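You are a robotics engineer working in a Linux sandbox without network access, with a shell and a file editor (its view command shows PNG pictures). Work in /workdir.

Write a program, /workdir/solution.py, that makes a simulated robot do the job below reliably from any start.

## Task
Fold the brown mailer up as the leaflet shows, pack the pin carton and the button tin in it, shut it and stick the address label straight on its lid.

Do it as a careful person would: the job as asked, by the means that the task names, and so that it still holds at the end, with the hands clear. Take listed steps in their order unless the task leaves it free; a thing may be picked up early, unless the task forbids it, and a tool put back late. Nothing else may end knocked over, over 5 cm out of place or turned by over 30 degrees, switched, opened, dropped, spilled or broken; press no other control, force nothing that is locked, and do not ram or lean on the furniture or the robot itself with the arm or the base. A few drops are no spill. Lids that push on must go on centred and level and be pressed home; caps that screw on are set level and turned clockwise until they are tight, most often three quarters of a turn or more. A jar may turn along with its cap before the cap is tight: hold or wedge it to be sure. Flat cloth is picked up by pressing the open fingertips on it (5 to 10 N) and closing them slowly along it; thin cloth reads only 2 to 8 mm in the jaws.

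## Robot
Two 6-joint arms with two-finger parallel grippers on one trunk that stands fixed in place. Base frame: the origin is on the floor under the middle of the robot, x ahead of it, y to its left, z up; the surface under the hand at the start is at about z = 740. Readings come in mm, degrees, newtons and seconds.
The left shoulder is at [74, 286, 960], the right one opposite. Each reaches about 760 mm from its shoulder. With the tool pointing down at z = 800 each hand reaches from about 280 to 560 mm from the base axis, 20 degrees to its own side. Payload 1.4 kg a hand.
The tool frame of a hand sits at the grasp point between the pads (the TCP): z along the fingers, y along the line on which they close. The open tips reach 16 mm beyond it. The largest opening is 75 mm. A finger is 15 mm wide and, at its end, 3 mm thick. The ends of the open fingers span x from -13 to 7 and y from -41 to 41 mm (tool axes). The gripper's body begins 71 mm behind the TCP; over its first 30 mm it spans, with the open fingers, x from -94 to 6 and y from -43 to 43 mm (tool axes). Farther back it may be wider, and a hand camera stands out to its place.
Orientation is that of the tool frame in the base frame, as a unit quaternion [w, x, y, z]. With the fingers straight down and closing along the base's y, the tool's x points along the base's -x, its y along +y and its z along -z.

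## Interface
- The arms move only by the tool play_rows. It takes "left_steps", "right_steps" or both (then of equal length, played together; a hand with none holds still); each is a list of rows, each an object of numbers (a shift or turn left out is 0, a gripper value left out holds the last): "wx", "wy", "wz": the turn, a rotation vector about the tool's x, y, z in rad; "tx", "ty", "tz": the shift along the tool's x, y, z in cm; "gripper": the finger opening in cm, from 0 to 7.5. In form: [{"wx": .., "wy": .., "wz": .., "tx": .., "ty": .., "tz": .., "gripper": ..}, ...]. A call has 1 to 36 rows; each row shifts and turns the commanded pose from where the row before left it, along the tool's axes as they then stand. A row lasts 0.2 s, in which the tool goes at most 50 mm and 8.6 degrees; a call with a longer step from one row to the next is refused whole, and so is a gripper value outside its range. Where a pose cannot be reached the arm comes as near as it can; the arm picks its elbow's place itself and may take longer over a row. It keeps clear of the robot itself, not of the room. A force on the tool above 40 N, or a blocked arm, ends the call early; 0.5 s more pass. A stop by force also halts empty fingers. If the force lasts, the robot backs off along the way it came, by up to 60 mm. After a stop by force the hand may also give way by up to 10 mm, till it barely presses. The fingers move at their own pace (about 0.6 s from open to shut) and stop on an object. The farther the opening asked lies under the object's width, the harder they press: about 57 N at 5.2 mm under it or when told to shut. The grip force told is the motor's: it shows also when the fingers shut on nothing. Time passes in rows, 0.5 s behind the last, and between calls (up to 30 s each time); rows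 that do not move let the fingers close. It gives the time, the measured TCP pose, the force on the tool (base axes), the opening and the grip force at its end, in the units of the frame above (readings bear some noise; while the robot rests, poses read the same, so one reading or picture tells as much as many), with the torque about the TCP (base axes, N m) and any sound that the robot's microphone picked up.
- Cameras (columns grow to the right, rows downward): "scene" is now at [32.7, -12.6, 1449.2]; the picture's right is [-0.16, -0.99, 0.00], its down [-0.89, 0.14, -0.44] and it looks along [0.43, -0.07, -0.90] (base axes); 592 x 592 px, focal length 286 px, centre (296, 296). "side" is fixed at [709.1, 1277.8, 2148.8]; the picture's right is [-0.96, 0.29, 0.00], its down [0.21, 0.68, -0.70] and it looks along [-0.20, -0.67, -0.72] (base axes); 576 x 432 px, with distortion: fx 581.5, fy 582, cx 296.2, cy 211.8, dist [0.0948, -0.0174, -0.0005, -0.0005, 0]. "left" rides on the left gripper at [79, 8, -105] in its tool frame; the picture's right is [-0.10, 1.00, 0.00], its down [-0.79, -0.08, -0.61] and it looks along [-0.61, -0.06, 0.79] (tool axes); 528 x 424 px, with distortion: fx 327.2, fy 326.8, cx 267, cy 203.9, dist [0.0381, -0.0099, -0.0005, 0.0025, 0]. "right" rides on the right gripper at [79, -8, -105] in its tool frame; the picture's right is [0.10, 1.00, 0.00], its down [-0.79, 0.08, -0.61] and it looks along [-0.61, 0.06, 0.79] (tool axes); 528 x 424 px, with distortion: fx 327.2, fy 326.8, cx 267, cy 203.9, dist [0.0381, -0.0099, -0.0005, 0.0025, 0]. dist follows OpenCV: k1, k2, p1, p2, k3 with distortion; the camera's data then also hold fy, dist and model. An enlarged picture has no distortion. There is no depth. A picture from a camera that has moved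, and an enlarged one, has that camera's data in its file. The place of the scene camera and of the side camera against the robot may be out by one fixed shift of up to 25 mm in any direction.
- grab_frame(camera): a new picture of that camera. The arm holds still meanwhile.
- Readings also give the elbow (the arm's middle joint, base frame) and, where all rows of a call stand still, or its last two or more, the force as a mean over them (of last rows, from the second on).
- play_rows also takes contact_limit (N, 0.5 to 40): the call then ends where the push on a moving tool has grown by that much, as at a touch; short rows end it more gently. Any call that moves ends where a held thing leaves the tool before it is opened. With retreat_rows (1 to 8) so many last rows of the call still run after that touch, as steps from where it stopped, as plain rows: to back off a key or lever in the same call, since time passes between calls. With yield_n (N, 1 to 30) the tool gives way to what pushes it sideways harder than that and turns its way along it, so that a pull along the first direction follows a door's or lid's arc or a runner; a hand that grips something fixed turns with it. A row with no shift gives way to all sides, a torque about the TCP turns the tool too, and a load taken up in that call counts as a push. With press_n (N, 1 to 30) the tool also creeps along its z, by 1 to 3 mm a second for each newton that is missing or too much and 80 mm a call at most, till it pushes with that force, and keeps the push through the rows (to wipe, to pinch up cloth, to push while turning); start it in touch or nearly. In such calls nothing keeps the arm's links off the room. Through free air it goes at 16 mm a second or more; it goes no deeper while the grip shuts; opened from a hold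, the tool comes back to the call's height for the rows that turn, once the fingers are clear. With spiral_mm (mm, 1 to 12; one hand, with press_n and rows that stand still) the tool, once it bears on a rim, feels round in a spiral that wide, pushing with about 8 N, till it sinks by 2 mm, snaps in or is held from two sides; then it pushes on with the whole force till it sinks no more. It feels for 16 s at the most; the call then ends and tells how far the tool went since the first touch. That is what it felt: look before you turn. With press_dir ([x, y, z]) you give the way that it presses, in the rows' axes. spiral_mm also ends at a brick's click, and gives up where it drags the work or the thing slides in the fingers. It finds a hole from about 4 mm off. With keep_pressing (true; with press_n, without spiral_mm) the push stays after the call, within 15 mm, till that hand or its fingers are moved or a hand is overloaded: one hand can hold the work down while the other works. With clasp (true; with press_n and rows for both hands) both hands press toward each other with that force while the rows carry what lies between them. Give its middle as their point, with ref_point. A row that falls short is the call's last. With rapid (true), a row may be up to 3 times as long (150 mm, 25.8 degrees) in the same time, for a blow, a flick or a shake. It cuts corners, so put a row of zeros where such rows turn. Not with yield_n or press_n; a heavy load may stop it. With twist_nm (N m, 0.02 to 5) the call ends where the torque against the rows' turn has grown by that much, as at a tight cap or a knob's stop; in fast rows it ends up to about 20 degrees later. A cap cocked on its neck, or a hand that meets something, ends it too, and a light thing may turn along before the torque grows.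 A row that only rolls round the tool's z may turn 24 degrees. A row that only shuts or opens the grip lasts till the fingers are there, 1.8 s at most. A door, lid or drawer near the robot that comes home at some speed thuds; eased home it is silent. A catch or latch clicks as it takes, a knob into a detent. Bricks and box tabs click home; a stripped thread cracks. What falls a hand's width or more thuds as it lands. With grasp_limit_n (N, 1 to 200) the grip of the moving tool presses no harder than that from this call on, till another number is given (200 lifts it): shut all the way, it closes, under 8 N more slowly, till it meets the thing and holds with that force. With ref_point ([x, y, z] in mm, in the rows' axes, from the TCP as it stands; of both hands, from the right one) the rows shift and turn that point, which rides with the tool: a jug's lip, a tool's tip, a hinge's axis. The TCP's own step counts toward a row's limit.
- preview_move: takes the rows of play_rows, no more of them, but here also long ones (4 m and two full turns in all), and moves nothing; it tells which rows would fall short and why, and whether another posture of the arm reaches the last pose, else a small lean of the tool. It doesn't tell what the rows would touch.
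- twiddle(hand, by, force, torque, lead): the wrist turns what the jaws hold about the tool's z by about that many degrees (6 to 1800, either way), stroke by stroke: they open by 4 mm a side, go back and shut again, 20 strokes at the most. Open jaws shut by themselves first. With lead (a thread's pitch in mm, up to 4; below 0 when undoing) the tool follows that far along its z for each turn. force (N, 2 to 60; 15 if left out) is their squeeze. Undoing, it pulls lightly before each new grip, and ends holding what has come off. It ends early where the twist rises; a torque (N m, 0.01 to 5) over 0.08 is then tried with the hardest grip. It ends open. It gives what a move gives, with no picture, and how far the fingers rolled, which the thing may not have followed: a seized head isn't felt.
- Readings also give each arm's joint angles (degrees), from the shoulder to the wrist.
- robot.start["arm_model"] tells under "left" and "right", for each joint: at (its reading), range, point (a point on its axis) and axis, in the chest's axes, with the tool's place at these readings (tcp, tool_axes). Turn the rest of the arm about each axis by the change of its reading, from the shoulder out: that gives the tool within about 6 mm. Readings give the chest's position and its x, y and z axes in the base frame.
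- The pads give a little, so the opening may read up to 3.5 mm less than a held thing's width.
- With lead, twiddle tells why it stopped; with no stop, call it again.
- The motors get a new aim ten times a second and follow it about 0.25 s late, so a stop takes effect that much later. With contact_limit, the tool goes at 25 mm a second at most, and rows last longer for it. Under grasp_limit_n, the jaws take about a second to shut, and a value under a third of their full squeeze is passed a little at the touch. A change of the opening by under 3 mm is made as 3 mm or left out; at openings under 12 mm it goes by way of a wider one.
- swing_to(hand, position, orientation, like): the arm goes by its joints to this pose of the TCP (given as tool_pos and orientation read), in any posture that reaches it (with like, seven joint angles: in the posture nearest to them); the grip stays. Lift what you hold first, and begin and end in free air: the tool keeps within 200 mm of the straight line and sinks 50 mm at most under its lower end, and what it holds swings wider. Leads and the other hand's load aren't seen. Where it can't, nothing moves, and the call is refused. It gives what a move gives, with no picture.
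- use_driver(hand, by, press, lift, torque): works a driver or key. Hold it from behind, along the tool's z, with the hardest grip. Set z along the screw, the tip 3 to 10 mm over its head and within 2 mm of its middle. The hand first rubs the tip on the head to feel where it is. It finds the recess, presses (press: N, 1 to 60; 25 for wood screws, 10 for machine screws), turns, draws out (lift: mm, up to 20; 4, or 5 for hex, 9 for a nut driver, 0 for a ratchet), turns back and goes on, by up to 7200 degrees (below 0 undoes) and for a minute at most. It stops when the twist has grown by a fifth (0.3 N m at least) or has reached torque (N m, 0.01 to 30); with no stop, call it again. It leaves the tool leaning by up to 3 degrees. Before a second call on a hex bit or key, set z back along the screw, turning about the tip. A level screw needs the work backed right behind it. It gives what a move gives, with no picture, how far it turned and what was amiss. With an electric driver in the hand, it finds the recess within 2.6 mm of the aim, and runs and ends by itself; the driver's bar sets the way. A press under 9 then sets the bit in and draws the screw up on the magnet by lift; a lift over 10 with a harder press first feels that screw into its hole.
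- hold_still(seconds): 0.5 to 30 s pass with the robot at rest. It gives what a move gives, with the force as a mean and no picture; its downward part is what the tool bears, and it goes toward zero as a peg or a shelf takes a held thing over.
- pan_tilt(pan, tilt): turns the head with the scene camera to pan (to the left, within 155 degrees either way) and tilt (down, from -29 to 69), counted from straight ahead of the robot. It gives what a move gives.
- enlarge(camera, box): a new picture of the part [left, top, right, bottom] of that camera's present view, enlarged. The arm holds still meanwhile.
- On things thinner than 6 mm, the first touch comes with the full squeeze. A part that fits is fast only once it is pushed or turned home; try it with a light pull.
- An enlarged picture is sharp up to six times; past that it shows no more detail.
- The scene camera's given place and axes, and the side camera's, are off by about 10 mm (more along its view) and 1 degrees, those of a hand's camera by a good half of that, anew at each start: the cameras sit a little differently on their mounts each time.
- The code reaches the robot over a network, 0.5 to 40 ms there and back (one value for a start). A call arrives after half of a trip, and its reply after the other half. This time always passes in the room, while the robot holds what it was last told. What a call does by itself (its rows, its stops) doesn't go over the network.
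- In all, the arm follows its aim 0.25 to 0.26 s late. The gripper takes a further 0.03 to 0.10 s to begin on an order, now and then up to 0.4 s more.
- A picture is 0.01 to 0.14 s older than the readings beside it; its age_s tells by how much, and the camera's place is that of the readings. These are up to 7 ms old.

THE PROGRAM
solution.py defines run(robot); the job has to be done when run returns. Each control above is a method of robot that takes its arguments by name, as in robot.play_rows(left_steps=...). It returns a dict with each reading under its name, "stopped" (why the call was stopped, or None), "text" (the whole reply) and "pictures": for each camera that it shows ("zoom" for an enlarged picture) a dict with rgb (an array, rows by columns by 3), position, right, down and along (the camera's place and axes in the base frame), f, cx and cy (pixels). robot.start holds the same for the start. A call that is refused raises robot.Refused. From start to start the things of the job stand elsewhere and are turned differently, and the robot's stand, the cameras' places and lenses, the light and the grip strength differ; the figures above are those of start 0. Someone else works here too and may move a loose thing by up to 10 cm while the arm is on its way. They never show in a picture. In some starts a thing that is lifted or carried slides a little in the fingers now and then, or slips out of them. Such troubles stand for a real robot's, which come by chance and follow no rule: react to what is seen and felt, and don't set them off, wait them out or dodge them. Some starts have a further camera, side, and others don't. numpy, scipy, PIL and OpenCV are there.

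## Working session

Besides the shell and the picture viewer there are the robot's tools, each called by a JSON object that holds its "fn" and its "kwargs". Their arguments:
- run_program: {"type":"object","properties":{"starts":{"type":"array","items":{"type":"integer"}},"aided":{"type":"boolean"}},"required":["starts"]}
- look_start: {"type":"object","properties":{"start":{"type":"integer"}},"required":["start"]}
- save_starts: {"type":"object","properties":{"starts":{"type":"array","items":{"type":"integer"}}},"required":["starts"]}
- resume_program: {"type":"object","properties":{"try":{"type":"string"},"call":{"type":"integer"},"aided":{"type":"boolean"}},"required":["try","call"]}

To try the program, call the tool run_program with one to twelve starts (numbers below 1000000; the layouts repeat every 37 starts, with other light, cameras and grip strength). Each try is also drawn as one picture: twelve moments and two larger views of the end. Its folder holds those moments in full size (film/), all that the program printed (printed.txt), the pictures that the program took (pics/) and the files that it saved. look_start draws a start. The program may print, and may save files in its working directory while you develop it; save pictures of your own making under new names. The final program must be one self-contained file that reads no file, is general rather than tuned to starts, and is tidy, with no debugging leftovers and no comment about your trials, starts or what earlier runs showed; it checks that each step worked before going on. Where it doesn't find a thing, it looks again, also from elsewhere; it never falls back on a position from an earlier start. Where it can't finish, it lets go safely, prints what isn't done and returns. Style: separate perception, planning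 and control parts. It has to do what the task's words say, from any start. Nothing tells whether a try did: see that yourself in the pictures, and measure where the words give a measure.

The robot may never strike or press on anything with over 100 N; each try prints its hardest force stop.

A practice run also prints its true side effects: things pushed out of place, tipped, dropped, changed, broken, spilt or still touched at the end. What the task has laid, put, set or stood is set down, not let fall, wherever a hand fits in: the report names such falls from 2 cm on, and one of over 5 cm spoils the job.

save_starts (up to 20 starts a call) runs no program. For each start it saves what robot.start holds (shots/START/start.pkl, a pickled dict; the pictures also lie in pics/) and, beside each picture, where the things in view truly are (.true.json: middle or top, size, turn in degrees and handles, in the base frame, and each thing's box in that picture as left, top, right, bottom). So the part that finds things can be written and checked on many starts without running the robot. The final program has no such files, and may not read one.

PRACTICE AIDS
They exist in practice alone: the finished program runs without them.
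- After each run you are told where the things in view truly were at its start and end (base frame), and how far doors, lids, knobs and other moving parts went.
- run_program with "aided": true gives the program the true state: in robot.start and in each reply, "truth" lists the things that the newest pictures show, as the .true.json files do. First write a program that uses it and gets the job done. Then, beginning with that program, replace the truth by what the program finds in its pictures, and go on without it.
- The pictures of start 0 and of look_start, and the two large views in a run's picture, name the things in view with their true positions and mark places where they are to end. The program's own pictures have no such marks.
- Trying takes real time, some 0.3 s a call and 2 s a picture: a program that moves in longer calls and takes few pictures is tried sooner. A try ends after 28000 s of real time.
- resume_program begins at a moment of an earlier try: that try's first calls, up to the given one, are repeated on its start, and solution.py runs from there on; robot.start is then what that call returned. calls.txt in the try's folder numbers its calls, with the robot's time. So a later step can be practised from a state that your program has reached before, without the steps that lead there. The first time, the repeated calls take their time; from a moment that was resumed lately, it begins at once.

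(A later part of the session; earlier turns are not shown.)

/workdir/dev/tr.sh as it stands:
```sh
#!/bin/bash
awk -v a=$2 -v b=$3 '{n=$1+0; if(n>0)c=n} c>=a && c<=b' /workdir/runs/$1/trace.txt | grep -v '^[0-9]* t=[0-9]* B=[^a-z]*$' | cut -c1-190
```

```bash
cd /workdir && cat dev/h.py; cat src/g_hands.py
```

```text
# ---- dev harness
import pickle,time,re,base64,zlib,io
np.set_printoptions(suppress=True,linewidth=200,precision=1,legacy="1.25")
NM={'front wall':'front','back wall':'back','lid':'lid','tuck flap':'tuck'}
for a,b in (('left','L'),('right','R')):
    NM.update({a+' outer wall':'outer'+b,a+' wall top':'top'+b,a+' inner wall':'inner'+b,a+' back ear':'back_ear'+b,a+' front ear':'front_ear'+b,a+' lid wing':'wing'+b})
def sh(f): return ' '.join(f"{k.replace('front_ear','fe').replace('back_ear','be').replace('outer','o').replace('inner','i').replace('top','t').replace('wing','w')}={v:.0f}" for k,v in f.items() if abs(v)>1.5)
class Spy:
    def __init__(s,r): s.r=r; s.start=r.start; s.n=0; s.zooms=0; s.tr={}; s.ang={}; s.note(r.start); s.ims=[]; s.cams={}; s.t=0
    def note(s,r):
        s.seen={}; s.t=r.get('time_s',getattr(s,'t',0))
        for t in r.get('truth',[]):
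            s.tr[t['name']]=t
            if t['name'][13:] in NM: s.seen[NM[t['name'][13:]]]=t['now']
        s.ang.update(s.seen)
    def __getattr__(s,k):
        def f(**kw):
            s.n+=1; s.zooms+=k=="enlarge"; r=getattr(s.r,k)(**kw); s.note(r)
            if k=='play_rows':
                ex=[l for l in r['text'].split('\n') if l and not re.match(r'(left_|right_|time_s|chest|head|left joints|right joints|truth|stops so far)',l)]
                if ex: say('   !',s.n,str(ex)[:130])
            return r
        return f
    def mailer(s):
        b=s.tr['brown mailer']; return Mailer([*b['centre'][:2],b['yaw']],**s.ang)
    def pic(s,tag,cams=('scene','side'),c=None,rad=200):
        c=apply(JOBS[0].mailer.base,[0,20,50]) if c is None else c
        for cam in cams:
            if cam in HANDS: im=s.grab_frame(camera=cam)['pictures'][cam]['rgb']
            else:
                if cam not in s.cams:
                    try: s.cams[cam]=s.grab_frame(camera=cam)['pictures'][cam]
                    except Exception: s.cams[cam]=None
                p=s.cams[cam]
                if p is None: continue
                d=c-p['position'];z=d@p['along'];u=d@p['right']/z*p['f']+p['cx'];v=d@p['down']/z*p['f']+p['cy'];w=rad/z*p['f']
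                im=s.enlarge(camera=cam,box=[int(u-w),int(v-w*.75),int(u+w),int(v+w*.75)])['pictures']['zoom']['rgb']
            im=cv2.cvtColor(im,cv2.COLOR_RGB2BGR);h=im.shape[0];k=min(h,int(im.shape[1]*.75));im=cv2.resize(im[(h-k)//2:(h+k)//2],(400,300),interpolation=cv2.INTER_AREA)
            cv2.putText(im,tag,(3,14),0,.5,(0,255,255),1);s.ims.append(im)
    def done(s):
        if s.ims:
            n=min(4,len(s.ims))
            ims=s.ims+[0*s.ims[0]]*(-len(s.ims)%n);cv2.imwrite('m.png',np.vstack([np.hstack(ims[i:i+n]) for i in range(0,len(ims),n)]))
class P_(pickle.Pickler):
    def persistent_id(s,o):
        if isinstance(o,Spy): return 'spy'
        if isinstance(o,type) and globals().get(o.__name__) is o and o.__module__==__name__: return o.__name__
class U_(pickle.Unpickler):
    def persistent_load(s,k): return s.spy if k=='spy' else globals()[k]
SUM=[]; QLOG=[]
QUIET=False
def say(*a): QUIET or print(*a); print(*a,file=TR,flush=True); SUM.append(' '.join(map(str,a)))
STATE=None; VERBOSE=False; PICS=None
def stepwise(mo,spy):
    f=Motion.follow
    def follow(self,arm,steps,base,**kw):
        if not VERBOSE or len(steps)>30: return f(self,arm,steps,base,**kw)
        for st in steps:
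            old=dict(spy.ang); ok=f(self,arm,[st],base,**kw); r=self.reply; m=spy.mailer(); iB=inverse(m.base)
            print(f"    {spy.n} {arm.hand[0]} tip={apply(iB@arm.pose,TIP).round()} e={(iB[:3,:3]@(apply(arm.pose,TIP)-apply(arm.aimed,TIP))).round()} F={(iB[:3,:3]@r[arm.hand+'_ft_force']).round()} w={arm.opening:.0f}/{r[arm.hand+'_finger_force']:.0f} B={apply(inverse(base),m.base[:3,3])[:2].round()},{wrap(m.place[2]-bearing(base[:3,0])):.0f},{spy.tr['brown mailer']['tilt']}",sh({k:v for k,v in spy.seen.items() if abs(v-old.get(k,0))>1}))
            if PICS and len(steps)>3: spy.pic(str(spy.n),PICS,rad=150)
            if not ok: return False
        return True
    Motion.follow=follow
_rd=Motion.read; TR=open('trace.txt','w'); OLD={}
def _read(s,r):
    before=[a.q.copy() for a in s.arms]; op=[a.opening for a in s.arms]; _rd(s,r); spy=SPY[0]; j=JOBS[0]
    if j.mailer is None or j.world.label is None: return
    m=tm() if spy.tr else j.mailer; iB=inverse(m.base); o=f'{spy.n} t={spy.t:.0f}'
    for a,q,w in zip(s.arms,before,op):
        if abs(a.q-q).max()>.004 or abs(a.opening-w)>1:
            o+=f" {a.hand[0]} tip={apply(iB@a.pose,TIP).round()} e={(iB[:3,:3]@(apply(a.pose,TIP)-apply(a.aimed,TIP))).round()} F={(iB[:3,:3]@r[a.hand+'_ft_force']).round()} w={a.opening:.0f}"
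    if spy.tr: o+=f" B={m.place.round()},{spy.tr['brown mailer']['tilt']} "+' '.join(sh({k:99}).replace('99',f'{v:.0f}') for k,v in spy.seen.items() if abs(v-OLD.get(k,0))>1.5); OLD.update({k:v for k,v in spy.seen.items() if abs(v-OLD.get(k,0))>1.5})
    print(re.sub(r'\.(?=[ \]])','',re.sub(' +',' ',o)).replace('[ ','['),r['stopped'] or '',file=TR,flush=True)
Motion.read=_read
VLOG=[]; LOOKS=[]; SPY=[]; JOBS=[]
_vi=View.__init__
def _vinit(s,picture,T,balls=(),balance=None):
    s.k=len(VLOG); cv2.imwrite(f'v{s.k}.jpg',picture['rgb'][...,::-1],[cv2.IMWRITE_JPEG_QUALITY,96,cv2.IMWRITE_JPEG_SAMPLING_FACTOR,cv2.IMWRITE_JPEG_SAMPLING_FACTOR_444])
    VLOG.append(dict(k=s.k,n=SPY[0].n,p={k:v for k,v in picture.items() if k!='rgb'},T=T,balls=balls,balance=balance)); _vi(s,picture,T,balls,balance)
View.__init__=_vinit
def dump(): pickle.dump(dict(views=VLOG,looks=LOOKS),open('log.pkl','wb'))
def save(s):
    spy=SPY[0]; b=io.BytesIO(); r=s.motion.reply; s.motion.reply={k:v for k,v in r.items() if k!='pictures'}
    P_(b).dump((s.__dict__,spy.n,spy.tr,spy.ang)); open(f'ck{spy.n}.txt','w').write('STATE='+repr(base64.b64encode(zlib.compress(b.getvalue())))+'\n')
_sl=Job.slide
def _slide(s,r): say('  slide to',r[-1].round()); _sl(s,r)
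Job.slide=_slide
_pf=Hands.perform
def perform(s,plan,*a,**k):
    T=plan.stroke.poses[0]; print(file=TR,end='\n',*(f"  do {plan.arm.hand[0]} z={T[:3,2].round(1)} at={T[:3,3].round()} n={len(plan.stroke.steps)}",'hold '+str(plan.hold.poses[2][:3,3].round()) if plan.hold else ''))
    return _pf(s,plan,*a,**k)
Hands.perform=perform
TRUST=False
def hook(j):
    spy=SPY[0]; look=Lookout.look; cal=Lookout.calibrate; fi=Lookout.find_item; fl=Lookout.find_label
    def true(n):
        t=spy.tr[n]; return j.D@level_frame([*t['centre'][:2],t['yaw']],t['centre'][2])
    def tm():
        T=true('brown mailer'); m=spy.mailer().but([*T[:2,3],bearing(T[:3,0])]); tl=spy.tr['brown mailer']['tilt']
        if tl>3 and m['back']<60: m=m.but(rear=tl); m=m.but(m.place-np.r_[m.base[:2,:2]@m.folded('base')[:2,3],0])
        return m
    j_=dict(last=None)
    def calibrate_(s):
        cal(s)
        if spy.tr: j.D=j.mailer.base@inverse(spy.mailer().base); say('cal',j.mailer.place,spy.mailer().place,round(spy.t))
        save(j)
    def look_(s,*a,**k):
        n0=len(VLOG); pred=j.mailer
        if not TRUST: globals()['track']=lambda views,m,*a,**k:m
        look(s,*a,**k); est=j.mailer; t=tm() if spy.tr else est; last=getattr(j,'last',pred)
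        LOOKS.append(dict(views=list(range(n0,len(VLOG))),n=spy.n,things={k:(v.T,v.outline,v.thickness) for k,v in j.world.things.items()},tilt=spy.tr['brown mailer']['tilt'] if spy.tr else 0,**{k:(m.place,m.folds) for k,m in dict(pred=pred,est=est,true=t,last=last).items()}))
        if not TRUST: j.world.mailer=t
        j.last=j.mailer
        err=sh({k:est[k]-t[k] for k in t.folds if abs(est[k]-t[k])>3})+(' P'+str(est.place-t.place) if norm((est.place-t.place)[:2])>2.5 or abs(wrap(est.place[2]-t.place[2]))>1 else '')
        say(f"#{spy.n} t={spy.t:.0f}",t.place.round() if gap(t.base,last.base)[0]>3 else '',sh({k:v+1e-3*0 for k,v in t.folds.items() if abs(v-last[k])>2.5}),'TILT' if LOOKS[-1]['tilt']>3 else '','ERR '+err if TRUST and err else ''); save(j); dump()
        if LOOKS[-1]['tilt']>8 and t['back']>=60: raise KeyError('tilted')
    def cmp(n,T):
        if n in spy.tr: d=inverse(true(n))@T; say('   ',n,'err',d[:2,3],round(wrap(bearing(d[:3,0]),180),1),'at',true(n)[:3,3].round())
    def fi_(s,n,*a,**k): fi(s,n,*a,**k); cmp(n,j.world.things[n].T)
    def fl_(s): fl(s); cmp('address label',j.world.label)
    Lookout.look,Lookout.calibrate,Lookout.find_item,Lookout.find_label=look_,calibrate_,fi_,fl_
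    globals().update(true=true,tm=tm)
STATES={}
def run(robot):
    global STATE; t=robot.start['time_s']; STATE=STATES[min(STATES,key=lambda k:abs(k-t))] if t>1 else None
    spy=Spy(robot); SPY.append(spy); job=Job.__new__(Job) if STATE else Job(spy); hook(job); JOBS.append(job); t0=time.time(); stepwise(None,spy)
    if STATE:
        u=U_(io.BytesIO(zlib.decompress(base64.b64decode(STATE)))); u.spy=spy
        d,spy.n,tr,ang=u.load(); job.__dict__.update(d); spy.tr={**tr,**spy.tr}; spy.ang={**ang,**spy.ang}
    try: main(job,spy)
    except Exception:
        import traceback; print(traceback.format_exc()[-400:] if 'Trouble' not in traceback.format_exc()[-100:] else traceback.format_exc()[-80:])
    dump(); spy.done(); print('real',round(time.time()-t0),'cpu',round(time.process_time()))


# =========================================================================== control: working with the hands

class Hands:
    """Carries plans out."""

    def __init__(self, motion, planner):
        self.motion, self.planner, self.world, self.arms = motion, planner, planner.world, motion.arms
        self.busy = set()  # the arms that hold or press on something

    def way_to(self, arm, goal, opening, load=None):
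        """Rows that lead through free air to the joint readings goal; the other arm is parked if it bars the way."""
        try:
            return np.vstack([arm.aim, self.planner.path(arm, goal, opening, load)])
        except Trouble:
            other = self.planner.other(arm)
            if other in self.busy:
                raise
            self.motion.glide(other, self.planner.path(other, self.planner.parked(other), other.opening), other.opening)
            return np.vstack([arm.aim, self.planner.path(arm, goal, opening, load)])

    def travel(self, arm, goal, opening=75):
        """Take an arm through free air to the joint readings goal."""
        for _ in range(2):
            if np.abs(goal - arm.aim).max() < 1e-3:
                return
            narrow = min(opening, arm.opening)
            rows = self.way_to(arm, goal, narrow)
            if self.motion.glide(arm, np.vstack([rows[1:], goal]), [narrow] * (len(rows) - 1) + [opening]):
                return self.motion.trim(arm, 0.7)
            self.motion.glide(arm, rows[norm(rows - arm.q).argmin()::-1][:4], narrow)
        raise Trouble(f"the {arm.hand} arm is blocked")

    def carry(self, arm, pose, load):
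        """Take a hand and the points of its load to a pose; False if the robot stopped on the way."""
        return self.motion.glide(arm, self.way_to(arm, arm.reach(pose)[0], arm.opening, load)[1:], 0, carrying=True)

    def park(self, arm):
        self.travel(arm, self.planner.parked(arm))

    def make_way(self, arm, poses):
        """Park the other arm if it stands where an arm is to go."""
        other = self.planner.other(arm)
        if other not in self.busy and apart(arm.balls(arm.reach(poses)[0], 75), other.standing).min() < 50:
            self.park(other)

    def go(self, arm, goal):
        self.make_way(arm, arm.pose_at(goal))
        self.travel(arm, goal)

    def back_off(self, arm):
        """Let go, and draw the fingers out the way they point."""
        opening = min(75, arm.opening + 16) if arm.opening > 1 else 0
        self.busy.discard(arm)
        for _ in range(3):
            out = frame(15 * EZ) @ arm.aimed @ frame(-65 * EZ)
            self.motion.play({arm: [(arm.aim, opening)] * 3}, grasp_limit_n=200)
            if self.motion.glide(arm, arm.reach(between(arm.aimed, out, 12, 6))[0], opening):
                return

    def work(self, arm, steps):
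        """Follow steps that are given against the mailer's base, and back off if that fails."""
        done = self.motion.follow(arm, steps, self.world.mailer.base)
        if not done:
            self.back_off(arm)
        return done

    def begin(self, arm, stroke):
        """Bring a hand to a stroke's first step and do its work; False if it was stopped, and is then clear of the mailer."""
        try:
            self.travel(arm, arm.reach(self.world.mailer.base @ stroke.poses[0])[0], stroke.openings[0])
        except Trouble:
            return False
        self.busy.add(arm)
        return self.work(arm, stroke.work[1:])

    def finish(self, arm, stroke):
        done = self.work(arm, stroke.leave)
        self.busy.discard(arm)
        return done

    def perform(self, plan, steadying=None):
        """Do a stroke, with the other hand holding the mailer or out of the way; False if the robot stopped early.

        The working hand does the hold steadying, if that is given, until the other one has taken hold.
        """
        world, before, (arm, stroke, helper, hold) = self.world, self.world.mailer, plan

        def expect(step):
            folds = step.shape.folds if step.shape else {}
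            world.mailer = world.mailer.but(**{name: angle for name, angle in folds.items() if angle != before[name]})

        self.make_way(helper or arm, before.base @ (hold or stroke).poses)
        if steadying and not self.begin(arm, steadying):
            return False
        held = not hold or self.begin(helper, hold)
        if steadying:
            self.finish(arm, steadying)
        if not held:
            return False
        if hold:
            expect(hold.work[-1])
        done = self.begin(arm, stroke) and self.finish(arm, stroke)
        if done:
            expect(stroke.leave[-1])
        if hold:
            self.make_way(helper, before.base @ hold.poses)
            self.finish(helper, hold)
            expect(hold.leave[-1])
        world.mailer = world.mailer.but(heel=0)
        return done

    def drag(self, strokes):
        """Slide the mailer under the fingertips of both hands."""
        base = self.world.mailer.base
        self.make_way(self.arms[0], base @ strokes[self.arms[0]].poses[:3])
        pressing = list(takewhile(lambda arm: self.begin(arm, strokes[arm]), self.arms))

        def catching_up(arm):
            last, rest = strokes[arm].leave[-4:-2]
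            lag = (apply(last.pose, TIP) - apply(inverse(base) @ arm.pose, TIP)) * [1, 1, 0]
            return [last._replace(pose=frame(unit(lag) * min(norm(lag), 30)) @ last.pose), rest]
        done = (len(pressing) == 2 and self.motion.follow_together({arm: strokes[arm].leave[:-3] for arm in pressing}, base)
                and self.motion.follow_together({arm: catching_up(arm) for arm in pressing}, base))
        for arm in pressing:
            if done:
                self.work(arm, strokes[arm].leave[-2:])
            else:
                self.back_off(arm)
        self.busy.clear()
        return done


# =========================================================================== control: looking about

class Lookout:
    """Brings the cameras to where they see something, and keeps the world up to date."""

    def __init__(self, eyes, hands):
        self.eyes, self.hands, self.planner, self.world, self.arms = eyes, hands, hands.planner, hands.world, hands.arms

    def watch(self, aside=0):
        """Put both hands where their cameras overlook the mailer."""
        goals = {arm: self.planner.vantage(arm, aside) for arm in self.arms}
        for arm in sorted(goals, key=lambda arm: -apart(arm.balls(goals[arm], 75), self.planner.other(arm).standing)[0]):
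            self.hands.go(arm, goals[arm])

    def overviews(self):
        """Views of the table, first from the fixed cameras and then from the hands as they go over it."""
        for camera in self.eyes.fixed:
            yield self.eyes.view(camera, rectangle(700, 1400) + [500, 0, TABLE])
        for (x, y), arm in product(((430, 330), (430, 80), (300, 480), (560, 400)), self.arms):
            self.hands.go(arm, self.planner.looks_down(arm, np.array([x, y * arm.side, TABLE]), (400, 460))[0])
            yield self.eyes.view(arm.hand)

    def find_blank(self):
        for view in self.overviews():
            mailer, share = locate([view], Mailer([410, 40, 0]), 270, 180)
            if share > 0.6:
                return mailer
        raise Trouble("the mailer is not to be seen")

    def sight_blank(self, camera, within):
        """A camera's frame against the flat mailer, with its covariance."""
        mailer = self.world.mailer
        view = self.eyes.view(camera, widened(mailer.corners, within) if camera in self.eyes.fixed else None)
        view.T = mailer.base @ inverse(locate([view], mailer, within, 0)[0].base) @ view.T
        spread = camera_by_blank(view, mailer)
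        return inverse(mailer.base) @ view.T, spread

    def calibrate(self):
        """Measure the errors of the arms and of the cameras, with the flat mailer as the target."""
        self.watch()
        world, sightings = self.world, []
        world.mailer = self.find_blank()
        for arm in self.arms:
            self.hands.park(self.planner.other(arm))
            for count, q in enumerate(self.planner.round_trip(arm, apply(world.mailer.base, 50 * EY), 12)):
                self.hands.travel(arm, q)
                camera, spread = self.sight_blank(arm.hand, 90 if count < 4 else 45)
                if spread is not None:
                    sightings.append(Sighting(arm, arm.q, arm.way, camera, spread))
                    if count in (0, 3):
                        world.mailer = calibrate(self.arms, sightings, world.mailer)
            self.hands.park(arm)
        world.mailer = calibrate(self.arms, sightings, world.mailer)
        for name in self.eyes.fixed:
            camera, spread = self.sight_blank(name, 60)
            self.eyes.fixed[name] = world.mailer.base @ camera

    def survey(self):
        """Find the table's edge and all that stands on it."""
        views = list(islice(self.overviews(), len(self.eyes.fixed) + 2))
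        self.world.edge = find_table_edge(views)
        self.world.things["leaflet"] = find_leaflet(views) or self.world.things["leaflet"]
        self.find_label()
        for name in ITEMS:
            self.find_item(name)

    def spot(self, view, name, near, within):
        view.hide(self.world.things["leaflet"])
        return find_thing(view, name, near, within)

    def find(self, name, z, last, tolerance):
        """Frame of a thing, which is looked for from close by: where it was last seen, then wherever it seems to be."""
        def guesses():
            if last is not None:
                yield np.r_[last[:2, 3], z]
            for view in self.overviews():
                T, error = self.spot(view, name, [420, 0, z], 680)
                if error < 18:
                    yield T[:3, 3]

        for near in guesses():
            arm = min(self.arms, key=lambda arm: norm(arm.shoulder - near))
            for q in self.planner.looks_down(arm, near, (240, 290)):
                self.hands.go(arm, q)
                T, error = self.spot(self.eyes.view(arm.hand, widened(near[None], 130)), name, near, 150)
                if error < tolerance:
                    return T
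        raise Trouble(f"the {name} is not to be seen")

    def find_item(self, name):
        world, last = self.world, self.world.things.get(name)
        packed = last is not None and world.mailer.holds(last)
        T = self.find(name, TABLE + ITEM_HEIGHT / 2 + CARD * packed, last and last.T, 16 if packed else 7)
        world.things[name] = Prism(T, rectangle(*ITEMS[name]), ITEM_HEIGHT)

    def find_label(self):
        world = self.world
        world.label = self.find("label", TABLE + FEEDER_HEIGHT, world.label, 5)
        world.things["feeder"] = Prism(world.label @ frame([0, 28, -FEEDER_HEIGHT / 2]), rectangle(120, 143), FEEDER_HEIGHT)

    def look(self):
        """See where the mailer is and how it is folded."""
        self.watch()
        views = [self.eyes.view(camera, widened(self.world.mailer.corners, 60)) for camera in self.eyes.lenses]
        self.world.mailer = track(views, self.world.mailer)
```

```bash
cd /workdir && dev/tr.sh 119_start5 452 486; echo; for s in 7 9 28 6 29 1 20; do echo == $s; grep '^#' runs/119_start$s/trace.txt | grep -n 'oL\|oR' | cut -c1-150; done
```

```text
452 t=1280 r tip=[82 -66 90] e=[3 2 0] F=[0 -1 2] w=28 B=[416 -22 -78],0  
453 t=1282 r tip=[30 -60 41] e=[-0 -1 -0] F=[1 0 2] w=28 B=[416 -22 -78],0  
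456 t=1285 r tip=[30 -60 40] e=[-0 -1 -0] F=[1 2 -1] w=28 B=[416 -22 -78],0  
457 t=1286 r tip=[30 -62 40] e=[0 -1 -1] F=[0 4 0] w=3 B=[416 -22 -78],0  
458 t=1288 r tip=[32 -55 39] e=[-7 5 5] F=[-1 -3 3] w=3 B=[419 -20 -78],0 front=90 
459 t=1294 l tip=[-234 -3 52] e=[-0 -2 -1] F=[-1 1 3] w=45 B=[418 -20 -78],0  
460 t=1296 l tip=[-192 -0 45] e=[1 1 1] F=[-2 -1 3] w=45 B=[418 -20 -78],0  
461 t=1297 l tip=[-193 0 44] e=[0 1 0] F=[0 1 -3] w=45 B=[418 -20 -78],0  
462 t=1298 l tip=[-193 -1 43] e=[-0 -1 -1] F=[-0 3 -3] w=45 B=[418 -20 -78],0  
463 t=1299 l tip=[-193 -1 44] e=[-0 0 0] F=[-0 0 -4] w=45 B=[418 -20 -78],0  
464 t=1304 l tip=[-77 2 48] e=[8 7 9] F=[-2 -1 4] w=45 r tip=[29 -56 38] e=[-2 4 4] F=[3 -2 9] w=3 B=[421 -29 -80],0 tL=66 iL=39 oL=90 feL=90 beL=94 wL=8 back=79 
465 t=1309 l tip=[-83 1 16] e=[4 5 5] F=[-1 -0 3] w=33 B=[420 -28 -80],0 iL=89 oL=89 tL=68 beL=89 
466 t=1312 l tip=[-91 2 16] e=[4 2 0] F=[5 1 -3] w=9 r tip=[30 -55 38] e=[-3 3 4] F=[1 -1 7] w=3 B=[418 -26 -78],0 iL=112 
467 t=1313 l tip=[-89 2 17] e=[6 2 1] F=[1 0 -2] w=16 B=[418 -26 -78],0 iL=108 tL=65 back=81 
468 t=1316 l tip=[-91 2 20] e=[3 1 1] F=[5 3 -0] w=9 B=[417 -26 -78],0 iL=115 oL=90 
469 t=1320 l tip=[-90 2 19] e=[3 1 3] F=[4 2 -3] w=16 B=[417 -25 -78],0 iL=112 tL=63 
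470 t=1322 l tip=[-90 2 20] e=[2 0 0] F=[5 3 0] w=9 r tip=[32 -54 39] e=[-4 2 5] F=[0 1 6] w=3 B=[416 -24 -78],0 iL=116 
   ! 471 ['stopped in row 5 (left hand): the held thing left the tool; the commanded pose is now the measured one']
471 t=1324 l tip=[-91 -1 17] e=[0 -5 1] F=[0 -0 2] w=9 B=[415 -23 -77],0  stopped in row 5 (left hand): the held thing left the tool; the commanded pose is now the measured one
472 t=1325 r tip=[32 -54 39] e=[-4 2 5] F=[1 1 7] w=3 B=[415 -23 -77],0  
473 t=1329 l tip=[-88 3 14] e=[3 -3 -1] F=[4 2 -2] w=16 B=[414 -23 -77],0 iL=111 tL=61 
474 t=1331 l tip=[-91 3 16] e=[-0 -2 -4] F=[1 0 -0] w=9 B=[414 -23 -77],0 iL=117 tL=63 
475 t=1335 l tip=[-92 4 13] e=[-1 -1 3] F=[-2 -4 13] w=9 B=[414 -23 -77],0  
476 t=1337 l tip=[-89 5 14] e=[1 1 0] F=[4 2 -1] w=20 B=[414 -23 -78],0 iL=110 tL=61 
477 t=1339 l tip=[-91 2 86] e=[-1 -1 -2] F=[0 1 -2] w=74 B=[414 -23 -78],0 iL=70 tL=38 feL=88 oL=52 beL=86 lid=-0 
478 t=1345 l tip=[-486 -67 253] e=[1 0 0] F=[2 -1 -2] w=74 B=[414 -23 -78],0  
479 t=1347 r tip=[30 -53 39] e=[1 -1 -2] F=[0 -0 -0] w=26 B=[411 -24 -78],0 front=80 feL=86 
480 t=1350 r tip=[75 -62 89] e=[1 -1 -2] F=[-1 0 -3] w=30 B=[414 -26 -76],0  
481 t=1356 r tip=[195 -149 312] e=[-1 1 -0] F=[1 0 -2] w=75 B=[414 -26 -76],0  
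482 t=1361 l tip=[-152 -53 330] e=[-1 2 -0] F=[-0 0 0] w=74 B=[414 -26 -76],0  
#486 t=1361 [414. -26. -76.] back=82 oL=51 tL=37 iL=69 wL=8  
  do l z=[ 0.6 -0.4 -0.7] at=[-153.  118.  154.] n=6 hold [ 1. -4. 18.]

== 7
27:#530 t=1505 [475.  58. -68.] front=79 oL=42  
29:#577 t=1639 [476.  56. -67.] back=82 oL=51 tL=39 iL=69 beL=85 wL=6  
== 9
23:#434 t=1188  front=80 oL=43  
25:#479 t=1317 [ 371.  -20. -100.] back=82 oL=52 tL=36 iL=71 beL=84 wL=5  
== 28
18:#366 t=960 [433.  -4. -80.] front=80 oL=43  
20:#412 t=1091 [429.  -4. -79.] back=82 oL=52 tL=38 iL=70 beL=84 wL=6  
== 6
21:#403 t=1115  front=84 oL=45  
23:#448 t=1247 [399.  19. -90.] front=91 oL=90 tL=82 iL=97 feL=90  
25:#482 t=1328 [407.  77. -91.] oR=43  
26:#514 t=1413  oR=90 tR=82 iR=97 beR=90 feR=90  
== 29
20:#397 t=1086  front=82 oL=44  
22:#443 t=1214  front=90 back=88 oL=90 tL=79 iL=100 feL=90  
23:#465 t=1267  oR=44 iR=4 feR=85  
25:#510 t=1375  oR=90 tR=83 iR=97 beR=90 feR=90  
== 1
26:#485 t=1350  front=80 oL=44  
27:#515 t=1432 [428.  -2. -89.] front=90 back=88 oL=90 tL=82 iL=98 beL=90 feL=90  
28:#534 t=1482  oR=45  
29:#564 t=1555 [426.   0. -90.] oR=90 tR=82 iR=97 beR=90 feR=90 wR=7  
== 20
22:#420 t=1138  oL=45  
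24:#465 t=1266 [389.  32. -91.] front=91 oL=90 tL=82 iL=98 feL=90  
26:#500 t=1347  oR=44  
27:#530 t=1430 [425. 138. -90.] oR=90 tR=82 iR=98 beR=90 feR=90  
```

```bash
cd /workdir && dev/tr.sh 119_start6 404 440 | head -40; echo; dev/tr.sh 119_start1 486 505;  echo; dev/tr.sh 119_start9 446 462; echo;  dev/tr.sh 119_start28 378 395
```

```text
404 t=1121 l tip=[-4 -25 70] e=[0 -1 1] F=[0 1 3] w=0 B=[406 19 -90],0  
405 t=1126 l tip=[-4 -3 -1] e=[25 33 21] F=[-1 -2 25] w=0 B=[406 18 -90],0  
406 t=1132 r tip=[155 98 132] e=[-1 2 1] F=[-1 -5 2] w=0 B=[406 18 -90],0  
407 t=1134 r tip=[110 94 103] e=[1 -2 1] F=[-0 -3 0] w=0 B=[406 18 -90],0  
408 t=1135 r tip=[109 99 102] e=[0 3 1] F=[-1 -7 2] w=0 B=[406 18 -90],0  
409 t=1136 r tip=[110 94 98] e=[1 -2 -3] F=[0 1 -1] w=0 B=[406 18 -90],0  
410 t=1137 r tip=[109 98 103] e=[0 2 2] F=[-1 -2 -1] w=0 B=[406 18 -90],0  
411 t=1142 r tip=[106 56 107] e=[0 2 1] F=[1 5 -3] w=0 B=[406 18 -90],0 wR=3 back=92 beL=88 lid=2 
413 t=1150 r tip=[154 91 136] e=[-2 0 1] F=[-2 -7 1] w=0 B=[406 18 -90],0  
414 t=1155 l tip=[-5 -25 67] e=[0 -0 -2] F=[2 3 -2] w=0 B=[407 18 -90],0  
415 t=1160 l tip=[-171 -104 312] e=[0 -1 0] F=[0 0 -1] w=75 B=[407 18 -90],0  
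416 t=1167 r tip=[206 -102 313] e=[-0 -0 1] F=[-0 1 0] w=75 B=[407 18 -90],0  
#420 t=1167  back=91  
  do l z=[ 0.5  0.6 -0.6] at=[-242.   -8.   66.] n=28 hold [ 41. -59.  52.]
421 t=1171 r tip=[80 -60 91] e=[0 1 1] F=[1 -0 3] w=28 B=[407 18 -90],0  
422 t=1174 r tip=[30 -55 43] e=[-0 1 2] F=[2 -2 2] w=28 B=[407 18 -90],0  
423 t=1175 r tip=[30 -56 41] e=[0 0 0] F=[1 1 3] w=28 B=[407 18 -90],0  
424 t=1176 r tip=[31 -58 40] e=[1 1 -1] F=[-0 1 1] w=2 B=[408 18 -90],0 back=90 beL=86 
425 t=1178 r tip=[32 -54 39] e=[-10 7 7] F=[1 -3 4] w=2 B=[409 20 -90],0 front=90 
426 t=1183 l tip=[-232 1 54] e=[-0 1 -1] F=[1 0 3] w=45 B=[408 20 -90],0  
427 t=1185 l tip=[-192 0 45] e=[0 -0 0] F=[-0 -0 3] w=45 B=[408 20 -90],0  
428 t=1191 l tip=[-75 5 43] e=[2 6 4] F=[-3 -3 4] w=45 r tip=[31 -54 39] e=[-9 5 6] F=[1 -3 7] w=2 B=[408 17 -91],0 tL=97 iL=11 oL=90 feL=90 beL=90 
429 t=1196 l tip=[-79 5 15] e=[1 6 4] F=[1 0 5] w=32 B=[408 17 -91],0 iL=55 tL=99 
430 t=1198 l tip=[-90 6 16] e=[1 4 1] F=[2 6 -4] w=8 r tip=[31 -55 38] e=[-8 5 6] F=[3 -1 7] w=2 B=[407 17 -90],0 iL=112 tL=69 
431 t=1200 l tip=[-89 3 15] e=[2 2 -0] F=[2 3 -4] w=17 B=[407 17 -90],0 iL=107 
432 t=1202 l tip=[-90 0 18] e=[0 -1 -2] F=[2 4 -0] w=9 B=[407 17 -90],0 iL=110 
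   ! 433 ['heard: click, click']
433 t=1207 l tip=[-90 2 15] e=[1 0 -0] F=[-0 1 -3] w=16 B=[407 17 -90],0 iL=98 tL=81 
434 t=1210 l tip=[-90 1 19] e=[0 -1 -1] F=[-0 -0 -0] w=9 B=[407 18 -90],0  
435 t=1215 l tip=[-88 4 15] e=[1 -0 -1] F=[0 1 -4] w=16 r tip=[32 -54 39] e=[-9 3 6] F=[1 -1 6] w=2 B=[404 19 -90],0  
436 t=1217 l tip=[-89 4 18] e=[-1 -1 -2] F=[2 4 0] w=9 B=[404 20 -90],0  
437 t=1222 l tip=[-91 4 13] e=[-3 -1 3] F=[-2 -7 14] w=9 B=[403 20 -90],0  
438 t=1223 l tip=[-89 6 14] e=[-1 1 0] F=[-0 -0 -4] w=20 B=[403 20 -90],0  
439 t=1226 l tip=[-88 6 87] e=[-1 0 -1] F=[0 -0 -3] w=75 B=[403 20 -90],0  
440 t=1232 l tip=[-419 -155 252] e=[0 -0 -1] F=[0 1 -1] w=75 B=[403 20 -90],0  

486 t=1355 r tip=[79 -68 89] e=[-0 -0 -1] F=[1 0 2] w=28 B=[434 -2 -89],0  
487 t=1357 r tip=[30 -59 41] e=[-0 0 -0] F=[2 -2 2] w=28 B=[434 -2 -89],0  
488 t=1359 r tip=[30 -62 41] e=[0 1 0] F=[-0 3 -0] w=3 B=[436 -2 -89],0  
489 t=1361 r tip=[31 -54 40] e=[-9 7 8] F=[-1 -2 3] w=3 B=[437 -1 -89],0 front=90 feL=86 
490 t=1366 l tip=[-234 -1 52] e=[1 -0 -1] F=[1 -1 3] w=45 r tip=[30 -55 40] e=[-9 6 7] F=[1 -3 3] w=3 B=[437 -2 -89],0 oL=43 
491 t=1368 l tip=[-194 -2 43] e=[-0 -1 0] F=[-1 -0 3] w=45 B=[437 -2 -89],0  
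492 t=1369 l tip=[-195 -0 43] e=[-1 1 0] F=[1 -1 3] w=45 B=[437 -2 -89],0  
493 t=1370 l tip=[-194 -2 42] e=[-0 -0 -1] F=[-1 2 1] w=45 B=[437 -2 -89],0  
495 t=1377 l tip=[-73 5 45] e=[4 6 7] F=[-3 -3 4] w=45 r tip=[29 -56 40] e=[-8 6 7] F=[0 -2 6] w=3 B=[437 -4 -89],0 tL=95 iL=11 oL=90 feL=90 beL=90 
496 t=1382 l tip=[-78 5 17] e=[4 6 6] F=[1 0 3] w=33 B=[437 -4 -89],0 iL=54 tL=98 back=86 
497 t=1384 l tip=[-89 4 18] e=[4 5 3] F=[4 5 -3] w=9 r tip=[28 -56 40] e=[-8 5 7] F=[1 -2 6] w=3 B=[437 -5 -89],0 iL=111 tL=69 
498 t=1386 l tip=[-90 0 16] e=[3 2 2] F=[-0 -1 -4] w=16 B=[437 -5 -89],0 iL=109 
499 t=1388 l tip=[-91 0 21] e=[2 1 2] F=[1 0 0] w=9 B=[437 -5 -89],0  
   ! 500 ['heard: click, click']
500 t=1393 l tip=[-90 0 17] e=[2 1 3] F=[2 2 -3] w=16 B=[436 -4 -89],0 iL=99 tL=81 back=88 
501 t=1396 l tip=[-90 0 20] e=[2 0 1] F=[-0 0 -1] w=10 B=[436 -4 -89],0  
502 t=1400 l tip=[-89 1 17] e=[1 -1 3] F=[3 4 -2] w=17 r tip=[30 -54 40] e=[-9 4 7] F=[1 0 4] w=3 B=[434 -2 -89],0 wL=-0 
503 t=1402 l tip=[-89 1 20] e=[0 -1 1] F=[-2 -1 0] w=9 B=[434 -1 -89],0  
504 t=1407 l tip=[-89 2 16] e=[-1 -2 7] F=[-1 -1 8] w=9 B=[434 -1 -88],0  
505 t=1408 l tip=[-88 3 16] e=[1 -0 3] F=[2 2 -1] w=20 B=[434 -1 -88],0  

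450 t=1240 r tip=[79 -67 90] e=[-1 1 1] F=[-0 0 3] w=28 B=[374 -19 -101],0  
451 t=1242 r tip=[29 -57 41] e=[-1 2 1] F=[3 -2 2] w=28 B=[374 -19 -101],0  
452 t=1243 r tip=[30 -59 40] e=[-0 -0 -0] F=[-2 2 -1] w=28 B=[374 -19 -101],0  
453 t=1245 r tip=[30 -62 40] e=[1 1 -1] F=[-1 3 -0] w=2 B=[375 -20 -101],0  
454 t=1247 r tip=[31 -55 39] e=[-10 5 7] F=[1 -2 4] w=3 B=[375 -20 -101],0 front=90 
455 t=1252 l tip=[-235 1 52] e=[1 0 -1] F=[0 -0 3] w=45 B=[375 -20 -101],0  
456 t=1254 l tip=[-196 -0 44] e=[-1 -0 1] F=[-1 -1 2] w=45 B=[375 -20 -101],0  
458 t=1256 l tip=[-196 0 43] e=[0 0 -0] F=[-1 -0 -3] w=45 B=[375 -20 -101],0  
459 t=1261 l tip=[-75 3 45] e=[5 9 6] F=[-2 -2 4] w=45 r tip=[31 -57 39] e=[-10 4 7] F=[2 0 7] w=3 B=[377 -23 -103],0 tL=63 iL=48 oL=90 feL=90 beL=90 wL=5 back=81 
460 t=1266 l tip=[-80 1 14] e=[2 5 2] F=[0 -0 2] w=33 B=[377 -23 -102],0 iL=92 oL=88 
461 t=1268 l tip=[-90 0 14] e=[2 2 -1] F=[3 2 -1] w=9 r tip=[31 -56 39] e=[-10 4 7] F=[1 1 4] w=3 B=[375 -21 -102],0 oL=90 iL=115 tL=65 
462 t=1270 l tip=[-88 2 15] e=[4 1 -1] F=[2 0 -3] w=17 B=[374 -21 -101],0 iL=111 tL=61 

378 t=1012 l tip=[-189 -73 310] e=[-1 -0 -2] F=[0 0 0] w=75 B=[433 -4 -80],0  
#382 t=1012  back=92 beL=88  
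  do l z=[ 0.5  0.6 -0.6] at=[-244.   -8.   62.] n=28 hold [ 41. -63.  51.]
383 t=1016 r tip=[81 -68 89] e=[1 0 -0] F=[1 -1 2] w=27 B=[433 -4 -80],0  
384 t=1019 r tip=[31 -58 40] e=[1 1 -0] F=[1 -3 2] w=27 B=[433 -4 -80],0  
387 t=1023 r tip=[31 -61 39] e=[1 0 -1] F=[0 -1 -0] w=3 B=[433 -4 -80],0  
388 t=1025 r tip=[31 -55 39] e=[-8 5 6] F=[-1 -3 2] w=3 B=[436 -3 -80],0 front=90 
389 t=1030 l tip=[-234 0 52] e=[2 -0 1] F=[-1 -0 4] w=45 r tip=[31 -54 39] e=[-7 4 6] F=[-1 -3 2] w=3 B=[434 -4 -80],0  
390 t=1032 l tip=[-198 1 42] e=[-2 0 0] F=[-1 -3 3] w=45 B=[434 -4 -80],0  
391 t=1033 l tip=[-196 0 42] e=[-0 0 0] F=[-1 -1 1] w=45 B=[434 -4 -80],0  
392 t=1038 l tip=[-75 7 46] e=[8 8 8] F=[-2 -2 4] w=45 r tip=[28 -55 39] e=[-4 2 5] F=[3 -0 7] w=3 B=[435 -11 -81],0 tL=58 iL=51 oL=90 feL=90 beL=91 wL=6 back=80 
393 t=1043 l tip=[-82 5 14] e=[5 6 3] F=[-0 -0 3] w=34 B=[435 -11 -81],0 iL=89 oL=88 tL=68 
394 t=1045 l tip=[-91 5 14] e=[3 2 -1] F=[3 -0 -0] w=9 r tip=[30 -55 39] e=[-5 1 5] F=[-0 -0 3] w=3 B=[432 -8 -80],0 iL=112 
395 t=1047 l tip=[-89 4 16] e=[5 1 -0] F=[4 3 -2] w=17 B=[432 -8 -80],0 iL=108 tL=64 
```

```bash
cd /workdir && for s in 6 1 20 29; do echo == $s; grep '^#\|slide\|  do ' runs/119_start$s/trace.txt | sed -n '/tuck=/,$p' | cut -c1-150; done
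```

```text
== 6
#576 t=1574 [397.  79. -90.] tuck=18  
  do l z=[ 0.7  0.5 -0.6] at=[-79.  46. 270.] n=15 hold [ 79.  55. 113.]
#596 t=1626 [390.  81. -89.] tuck=32  
  do l z=[ 0.2  0.6 -0.8] at=[-55.  31. 283.] n=15 hold [ 79.  55. 113.]
#616 t=1679  tuck=66  
  slide to [ 310.  -20. -100.]
  do l z=[ 0.4 -0.  -0.9] at=[ 20. -51. 116.] n=14 
#632 t=1719 [ 306.  -20. -100.]   
  do l z=[ 0.9 -0.  -0.4] at=[-188.   78.  142.] n=18 hold [134.  66. 112.]
#659 t=1797 [ 309.  -17. -101.] wR=104 wL=102  
  do r z=[-0.6  0.  -0.8] at=[ -5.  25. 221.] n=18 hold [-96. -16.  76.]
#680 t=1862 [ 298.  -17. -108.] lid=73 tuck=101  
  do l z=[ 0.   0.2 -1. ] at=[  0. -27. 161.] n=8 
#690 t=1891  lid=92 tuck=88  
  slide to [430.   0. -90.]
  do l z=[ 0.4  0.  -0.9] at=[  0.   0. 132.] n=14 
#701 t=1920 [432.  -4. -93.]   
  do r z=[-0.2  0.7 -0.7] at=[333. -28. 115.] n=6 
  do r z=[-0.7  0.2 -0.7] at=[  8.  29. 124.] n=52 
#744 t=2059    
== 1
#628 t=1721 [423.  -3. -91.] tuck=29  
  do r z=[-0.2  0.6 -0.8] at=[ 55.  33. 283.] n=15 hold [-79.  55.  98.]
#650 t=1775 [420.  -5. -92.]   
  do l z=[ 0.2  0.6 -0.8] at=[-55.  31. 283.] n=15 hold [79. 55. 98.]
#672 t=1829  tuck=67  
  slide to [390.   0. -90.]
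  do l z=[ 0.   0.5 -0.9] at=[-90. -57. 123.] n=9 
#687 t=1856 [402.   2. -89.]   
  do l z=[ 1.  -0.  -0.2] at=[-192.   80.  126.] n=18 hold [134.  64. 115.]
#715 t=1934 [412.   7. -94.] wR=104 wL=87  
  do l z=[ 0.9  0.  -0.3] at=[-170.   44.  127.] n=18 hold [ 94.  41. 101.]
#725 t=1951    
  do l z=[ 0.9  0.  -0.3] at=[-170.   44.  127.] n=18 hold [ 94.  41. 109.]
#734 t=1966    
  do l z=[ 0.9  0.  -0.4] at=[-168.   44.  135.] n=18 hold [ 94.  41. 101.]
#763 t=2048  wL=103  
== 20
#604 t=1625 [416. 139. -88.] tuck=66  
  slide to [430. 100. -80.]
  do l z=[ 0.   0.5 -0.9] at=[-90. -57. 123.] n=10 
#618 t=1652 [430. 101. -80.] tuck=53  
  do l z=[ 0.9 -0.  -0.4] at=[-188.   80.  141.] n=18 hold [134.  67. 112.]
#645 t=1728 [441. 109. -86.] wR=104 wL=84  
  slide to [450.  40. -80.]
  do l z=[ 0.   0.6 -0.8] at=[-90. -75. 111.] n=11 
#660 t=1757 [450.  42. -80.]   
  do l z=[ 1.   0.  -0.2] at=[-174.   44.  128.] n=18 hold [ 94.  41. 101.]
#689 t=1836 [460.  46. -88.] wL=88  
  slide to [450.  40. -80.]
  do l z=[ 0.   0.6 -0.8] at=[-90. -75. 111.] n=9 
#702 t=1862 [451.  38. -79.]   
  do l z=[ 1.   0.  -0.2] at=[-172.   42.  127.] n=18 hold [ 94.  40. 102.]
#712 t=1878    
  do l z=[ 1.   0.  -0.2] at=[-172.   42.  119.] n=18 hold [ 94.  40. 101.]
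#721 t=1892    
== 29
#588 t=1578 [454.  29. -86.] tuck=59  
  do r z=[-0.9  0.  -0.3] at=[191.  78. 134.] n=18 hold [-134.   64.  112.]
#618 t=1658 [465.  25. -78.] wR=87 wL=104  
  slide to [450.  20. -90.]
  do l z=[ 0.   0.6 -0.8] at=[-90. -75. 111.] n=9 
#632 t=1684 [453.  22. -89.] wL=87  
  do r z=[-1.   0.  -0.2] at=[172.  42. 119.] n=18 hold [-102.   40.  113.]
#642 t=1700    
  do r z=[-1.   0.  -0.2] at=[172.  42. 119.] n=18 hold [-102.   40.  105.]
#661 t=1740    
  do r z=[-1.   0.  -0.2] at=[172.  42. 119.] n=18 hold [-102.   40.  105.]
#682 t=1785    
```

```bash
cd /workdir && dev/tr.sh 119_start1 688 724; echo; dev/tr.sh 119_start29 619 640; echo; dev/tr.sh 119_start20 605 617
```

```text
688 t=1861 l tip=[-152 55 128] e=[-1 -1 -2] F=[1 1 1] w=37 B=[402 2 -89],0  
689 t=1864 l tip=[-66 55 93] e=[-1 -0 2] F=[-1 -0 2] w=37 B=[402 2 -89],0  
690 t=1865 l tip=[-64 55 92] e=[-0 0 1] F=[-1 0 2] w=37 B=[402 2 -89],0  
691 t=1867 l tip=[-65 54 92] e=[-0 1 0] F=[-1 -4 -1] w=2 B=[404 2 -89],0  
692 t=1872 r tip=[173 77 136] e=[-0 2 2] F=[0 0 2] w=14 B=[404 1 -89],0  
693 t=1874 r tip=[121 73 106] e=[1 -1 -2] F=[2 4 -0] w=14 B=[404 1 -89],0  
694 t=1875 r tip=[120 75 108] e=[0 1 0] F=[-0 -0 -3] w=14 B=[404 1 -89],0  
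695 t=1876 r tip=[119 72 108] e=[-0 -2 -0] F=[1 6 -1] w=14 B=[404 1 -89],0  
696 t=1877 r tip=[120 76 111] e=[0 2 3] F=[-2 -5 0] w=14 B=[404 1 -89],0  
697 t=1884 r tip=[66 53 88] e=[4 -1 -2] F=[2 -6 2] w=5 B=[405 3 -89],0 wR=172 
698 t=1891 r tip=[66 52 88] e=[4 -1 -2] F=[2 -6 2] w=5 B=[406 3 -89],0  
699 t=1893 l tip=[-64 50 91] e=[-1 2 -0] F=[-2 -1 2] w=30 r tip=[66 53 88] e=[4 -1 -2] F=[2 -5 2] w=4 B=[407 5 -91],0  
700 t=1896 l tip=[-149 47 127] e=[1 1 -3] F=[0 3 0] w=30 B=[407 5 -91],0 lid=-2 
701 t=1898 l tip=[-176 68 121] e=[1 -1 -1] F=[3 -5 1] w=14 B=[407 5 -91],0  
702 t=1900 l tip=[-129 71 107] e=[-8 5 -0] F=[-11 4 1] w=14 r tip=[64 53 88] e=[4 -1 -2] F=[7 -4 4] w=4 B=[409 3 -92],0 wL=-12 
703 t=1901 l tip=[-128 72 107] e=[-5 6 -1] F=[-14 6 3] w=14 r tip=[63 52 88] e=[6 -1 -2] F=[9 -5 4] w=4 B=[409 1 -92],0  
704 t=1902 l tip=[-127 70 107] e=[-3 3 -1] F=[-17 5 5] w=14 r tip=[63 52 88] e=[7 -2 -2] F=[10 -4 5] w=4 B=[409 0 -92],0  
705 t=1903 l tip=[-126 70 107] e=[-2 3 -1] F=[-16 2 5] w=14 B=[409 0 -92],0  
706 t=1910 l tip=[-49 32 91] e=[11 -13 1] F=[-2 -4 2] w=0 r tip=[66 52 88] e=[5 1 -2] F=[1 -2 1] w=4 B=[412 5 -92],0 wL=152 
708 t=1920 l tip=[-135 9 111] e=[11 -10 -1] F=[3 -3 1] w=38 r tip=[66 53 88] e=[4 3 -2] F=[1 -2 1] w=4 B=[414 7 -94],0 wL=87 
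709 t=1924 l tip=[-135 11 111] e=[11 -11 -1] F=[4 -4 1] w=38 r tip=[148 48 123] e=[1 0 -1] F=[-1 -3 0] w=37 B=[412 7 -94],0 wR=104 
710 t=1928 r tip=[185 -92 320] e=[1 1 1] F=[0 1 -1] w=75 B=[412 7 -94],0  
711 t=1934 l tip=[-151 -124 323] e=[6 -3 5] F=[1 4 2] w=75 B=[412 7 -94],0  
#715 t=1934 [412.   7. -94.] wR=104 wL=87  
  do l z=[ 0.9  0.  -0.3] at=[-170.   44.  127.] n=18 hold [ 94.  41. 101.]
   ! 716 ['left hand out of reach, approached as far as the arm can: row 15 (row 15: the arm would meet the other arm; short by 7.0 mm and 
716 t=1938 l tip=[61 -65 128] e=[-29 0 28] F=[-4 -1 -0] w=36 B=[412 7 -94],0  
717 t=1940 l tip=[-14 -52 190] e=[2 1 -1] F=[2 2 -1] w=36 B=[412 7 -94],0  
   ! 718 ['left hand out of reach, approached as far as the arm can: row 8 (row 8: the arm would meet the other arm; short by 7.0 mm and 1.
718 t=1942 l tip=[65 -56 122] e=[-25 8 23] F=[-4 -1 0] w=36 B=[412 7 -94],0  
719 t=1944 l tip=[4 -50 175] e=[-2 2 2] F=[-1 -1 -2] w=36 B=[412 7 -94],0  
720 t=1949 l tip=[-166 -110 319] e=[-3 2 1] F=[1 -1 -2] w=74 B=[412 7 -94],0  
721 t=1951 r tip=[180 -87 317] e=[2 -2 -1] F=[3 -3 -3] w=75 B=[412 7 -94],0  
#725 t=1951    
  do l z=[ 0.9  0.  -0.3] at=[-170.   44.  127.] n=18 hold [ 94.  41. 109.]
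   ! 726 ['left hand out of reach, approached as far as the arm can: row 15 (row 15: the arm would meet the other arm; short by 12.0 mm and

619 t=1663 l tip=[-89 -64 101] e=[1 0 1] F=[-0 0 1] w=36 B=[465 25 -78],0  
620 t=1666 l tip=[-89 -11 35] e=[1 -1 1] F=[-2 -3 2] w=36 B=[465 25 -78],0  
621 t=1667 l tip=[-89 -10 35] e=[1 0 1] F=[0 -1 2] w=36 B=[465 25 -78],0  
622 t=1668 l tip=[-90 -11 34] e=[-0 -1 -0] F=[1 1 2] w=36 B=[465 25 -78],0  
623 t=1670 l tip=[-92 -12 33] e=[-0 -1 -1] F=[2 -0 3] w=8 B=[466 24 -78],0 iL=105 wL=87 
624 t=1672 l tip=[-90 -13 33] e=[-2 -2 -2] F=[1 1 -2] w=8 B=[453 23 -89],0  
625 t=1674 l tip=[-89 -13 33] e=[-1 -1 -1] F=[1 0 2] w=36 B=[453 22 -89],0  
626 t=1677 l tip=[-90 -66 99] e=[-1 1 -0] F=[2 3 -2] w=36 B=[453 22 -89],0  
627 t=1682 l tip=[-171 -100 320] e=[-1 -1 -1] F=[-0 -0 -4] w=75 B=[453 22 -89],0  
628 t=1684 r tip=[189 -119 304] e=[0 -4 2] F=[-2 3 2] w=75 B=[453 22 -89],0  
#632 t=1684 [453.  22. -89.] wL=87  
  do r z=[-1.   0.  -0.2] at=[172.  42. 119.] n=18 hold [-102.   40.  113.]
   ! 633 ['right hand out of reach, approached as far as the arm can: row 21 (row 21: the arm would meet the other arm; short by 4.0 mm and
633 t=1689 l tip=[-174 -106 320] e=[-3 -7 -1] F=[-2 -2 -2] w=75 r tip=[-92 -62 111] e=[-2 3 12] F=[8 -3 0] w=36 B=[453 22 -89],0  
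   ! 634 ['right hand out of reach, approached as far as the arm can: row 1 (row 1: the arm would meet the other arm; short by 3.0 mm and 1
   ! 635 ['right hand out of reach, approached as far as the arm can: row 3 (row 3: the arm would meet the other arm; short by 5.0 mm and 1
637 t=1697 l tip=[-173 -104 320] e=[-2 -5 -1] F=[-0 -1 -2] w=75 r tip=[186 -116 299] e=[-1 -5 -4] F=[-1 -0 -1] w=74 B=[453 22 -89],0  
638 t=1700 l tip=[-190 -106 302] e=[0 0 -1] F=[0 3 2] w=75 B=[453 22 -89],0  
#642 t=1700    
  do r z=[-1.   0.  -0.2] at=[172.  42. 119.] n=18 hold [-102.   40.  105.]

605 t=1630 l tip=[-94 -61 105] e=[-4 -11 -4] F=[-0 3 1] w=36 B=[416 139 -88],0  
606 t=1633 l tip=[-90 -16 33] e=[0 -5 -1] F=[0 -3 1] w=36 B=[416 139 -88],0 lid=-2 
607 t=1634 l tip=[-90 -11 33] e=[0 -1 -1] F=[0 -2 1] w=36 B=[416 139 -88],0  
609 t=1637 l tip=[-92 -11 34] e=[1 -1 -0] F=[-0 1 -1] w=9 B=[416 136 -88],0  
610 t=1640 l tip=[-92 -10 35] e=[-3 -1 -1] F=[-3 -3 1] w=9 B=[429 101 -80],0  
611 t=1642 l tip=[-90 -11 33] e=[-2 -0 -1] F=[-3 -2 1] w=36 B=[430 101 -80],0  
612 t=1645 l tip=[-88 -48 110] e=[1 3 1] F=[0 3 -2] w=36 B=[430 101 -80],0 tuck=53 
613 t=1650 l tip=[-159 -51 283] e=[1 2 0] F=[1 -0 -3] w=75 B=[430 101 -80],0  
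614 t=1652 r tip=[144 -123 318] e=[0 -1 -1] F=[-4 5 3] w=75 B=[430 101 -80],0  
#618 t=1652 [430. 101. -80.] tuck=53  
  do l z=[ 0.9 -0.  -0.4] at=[-188.   80.  141.] n=18 hold [134.  67. 112.]
```

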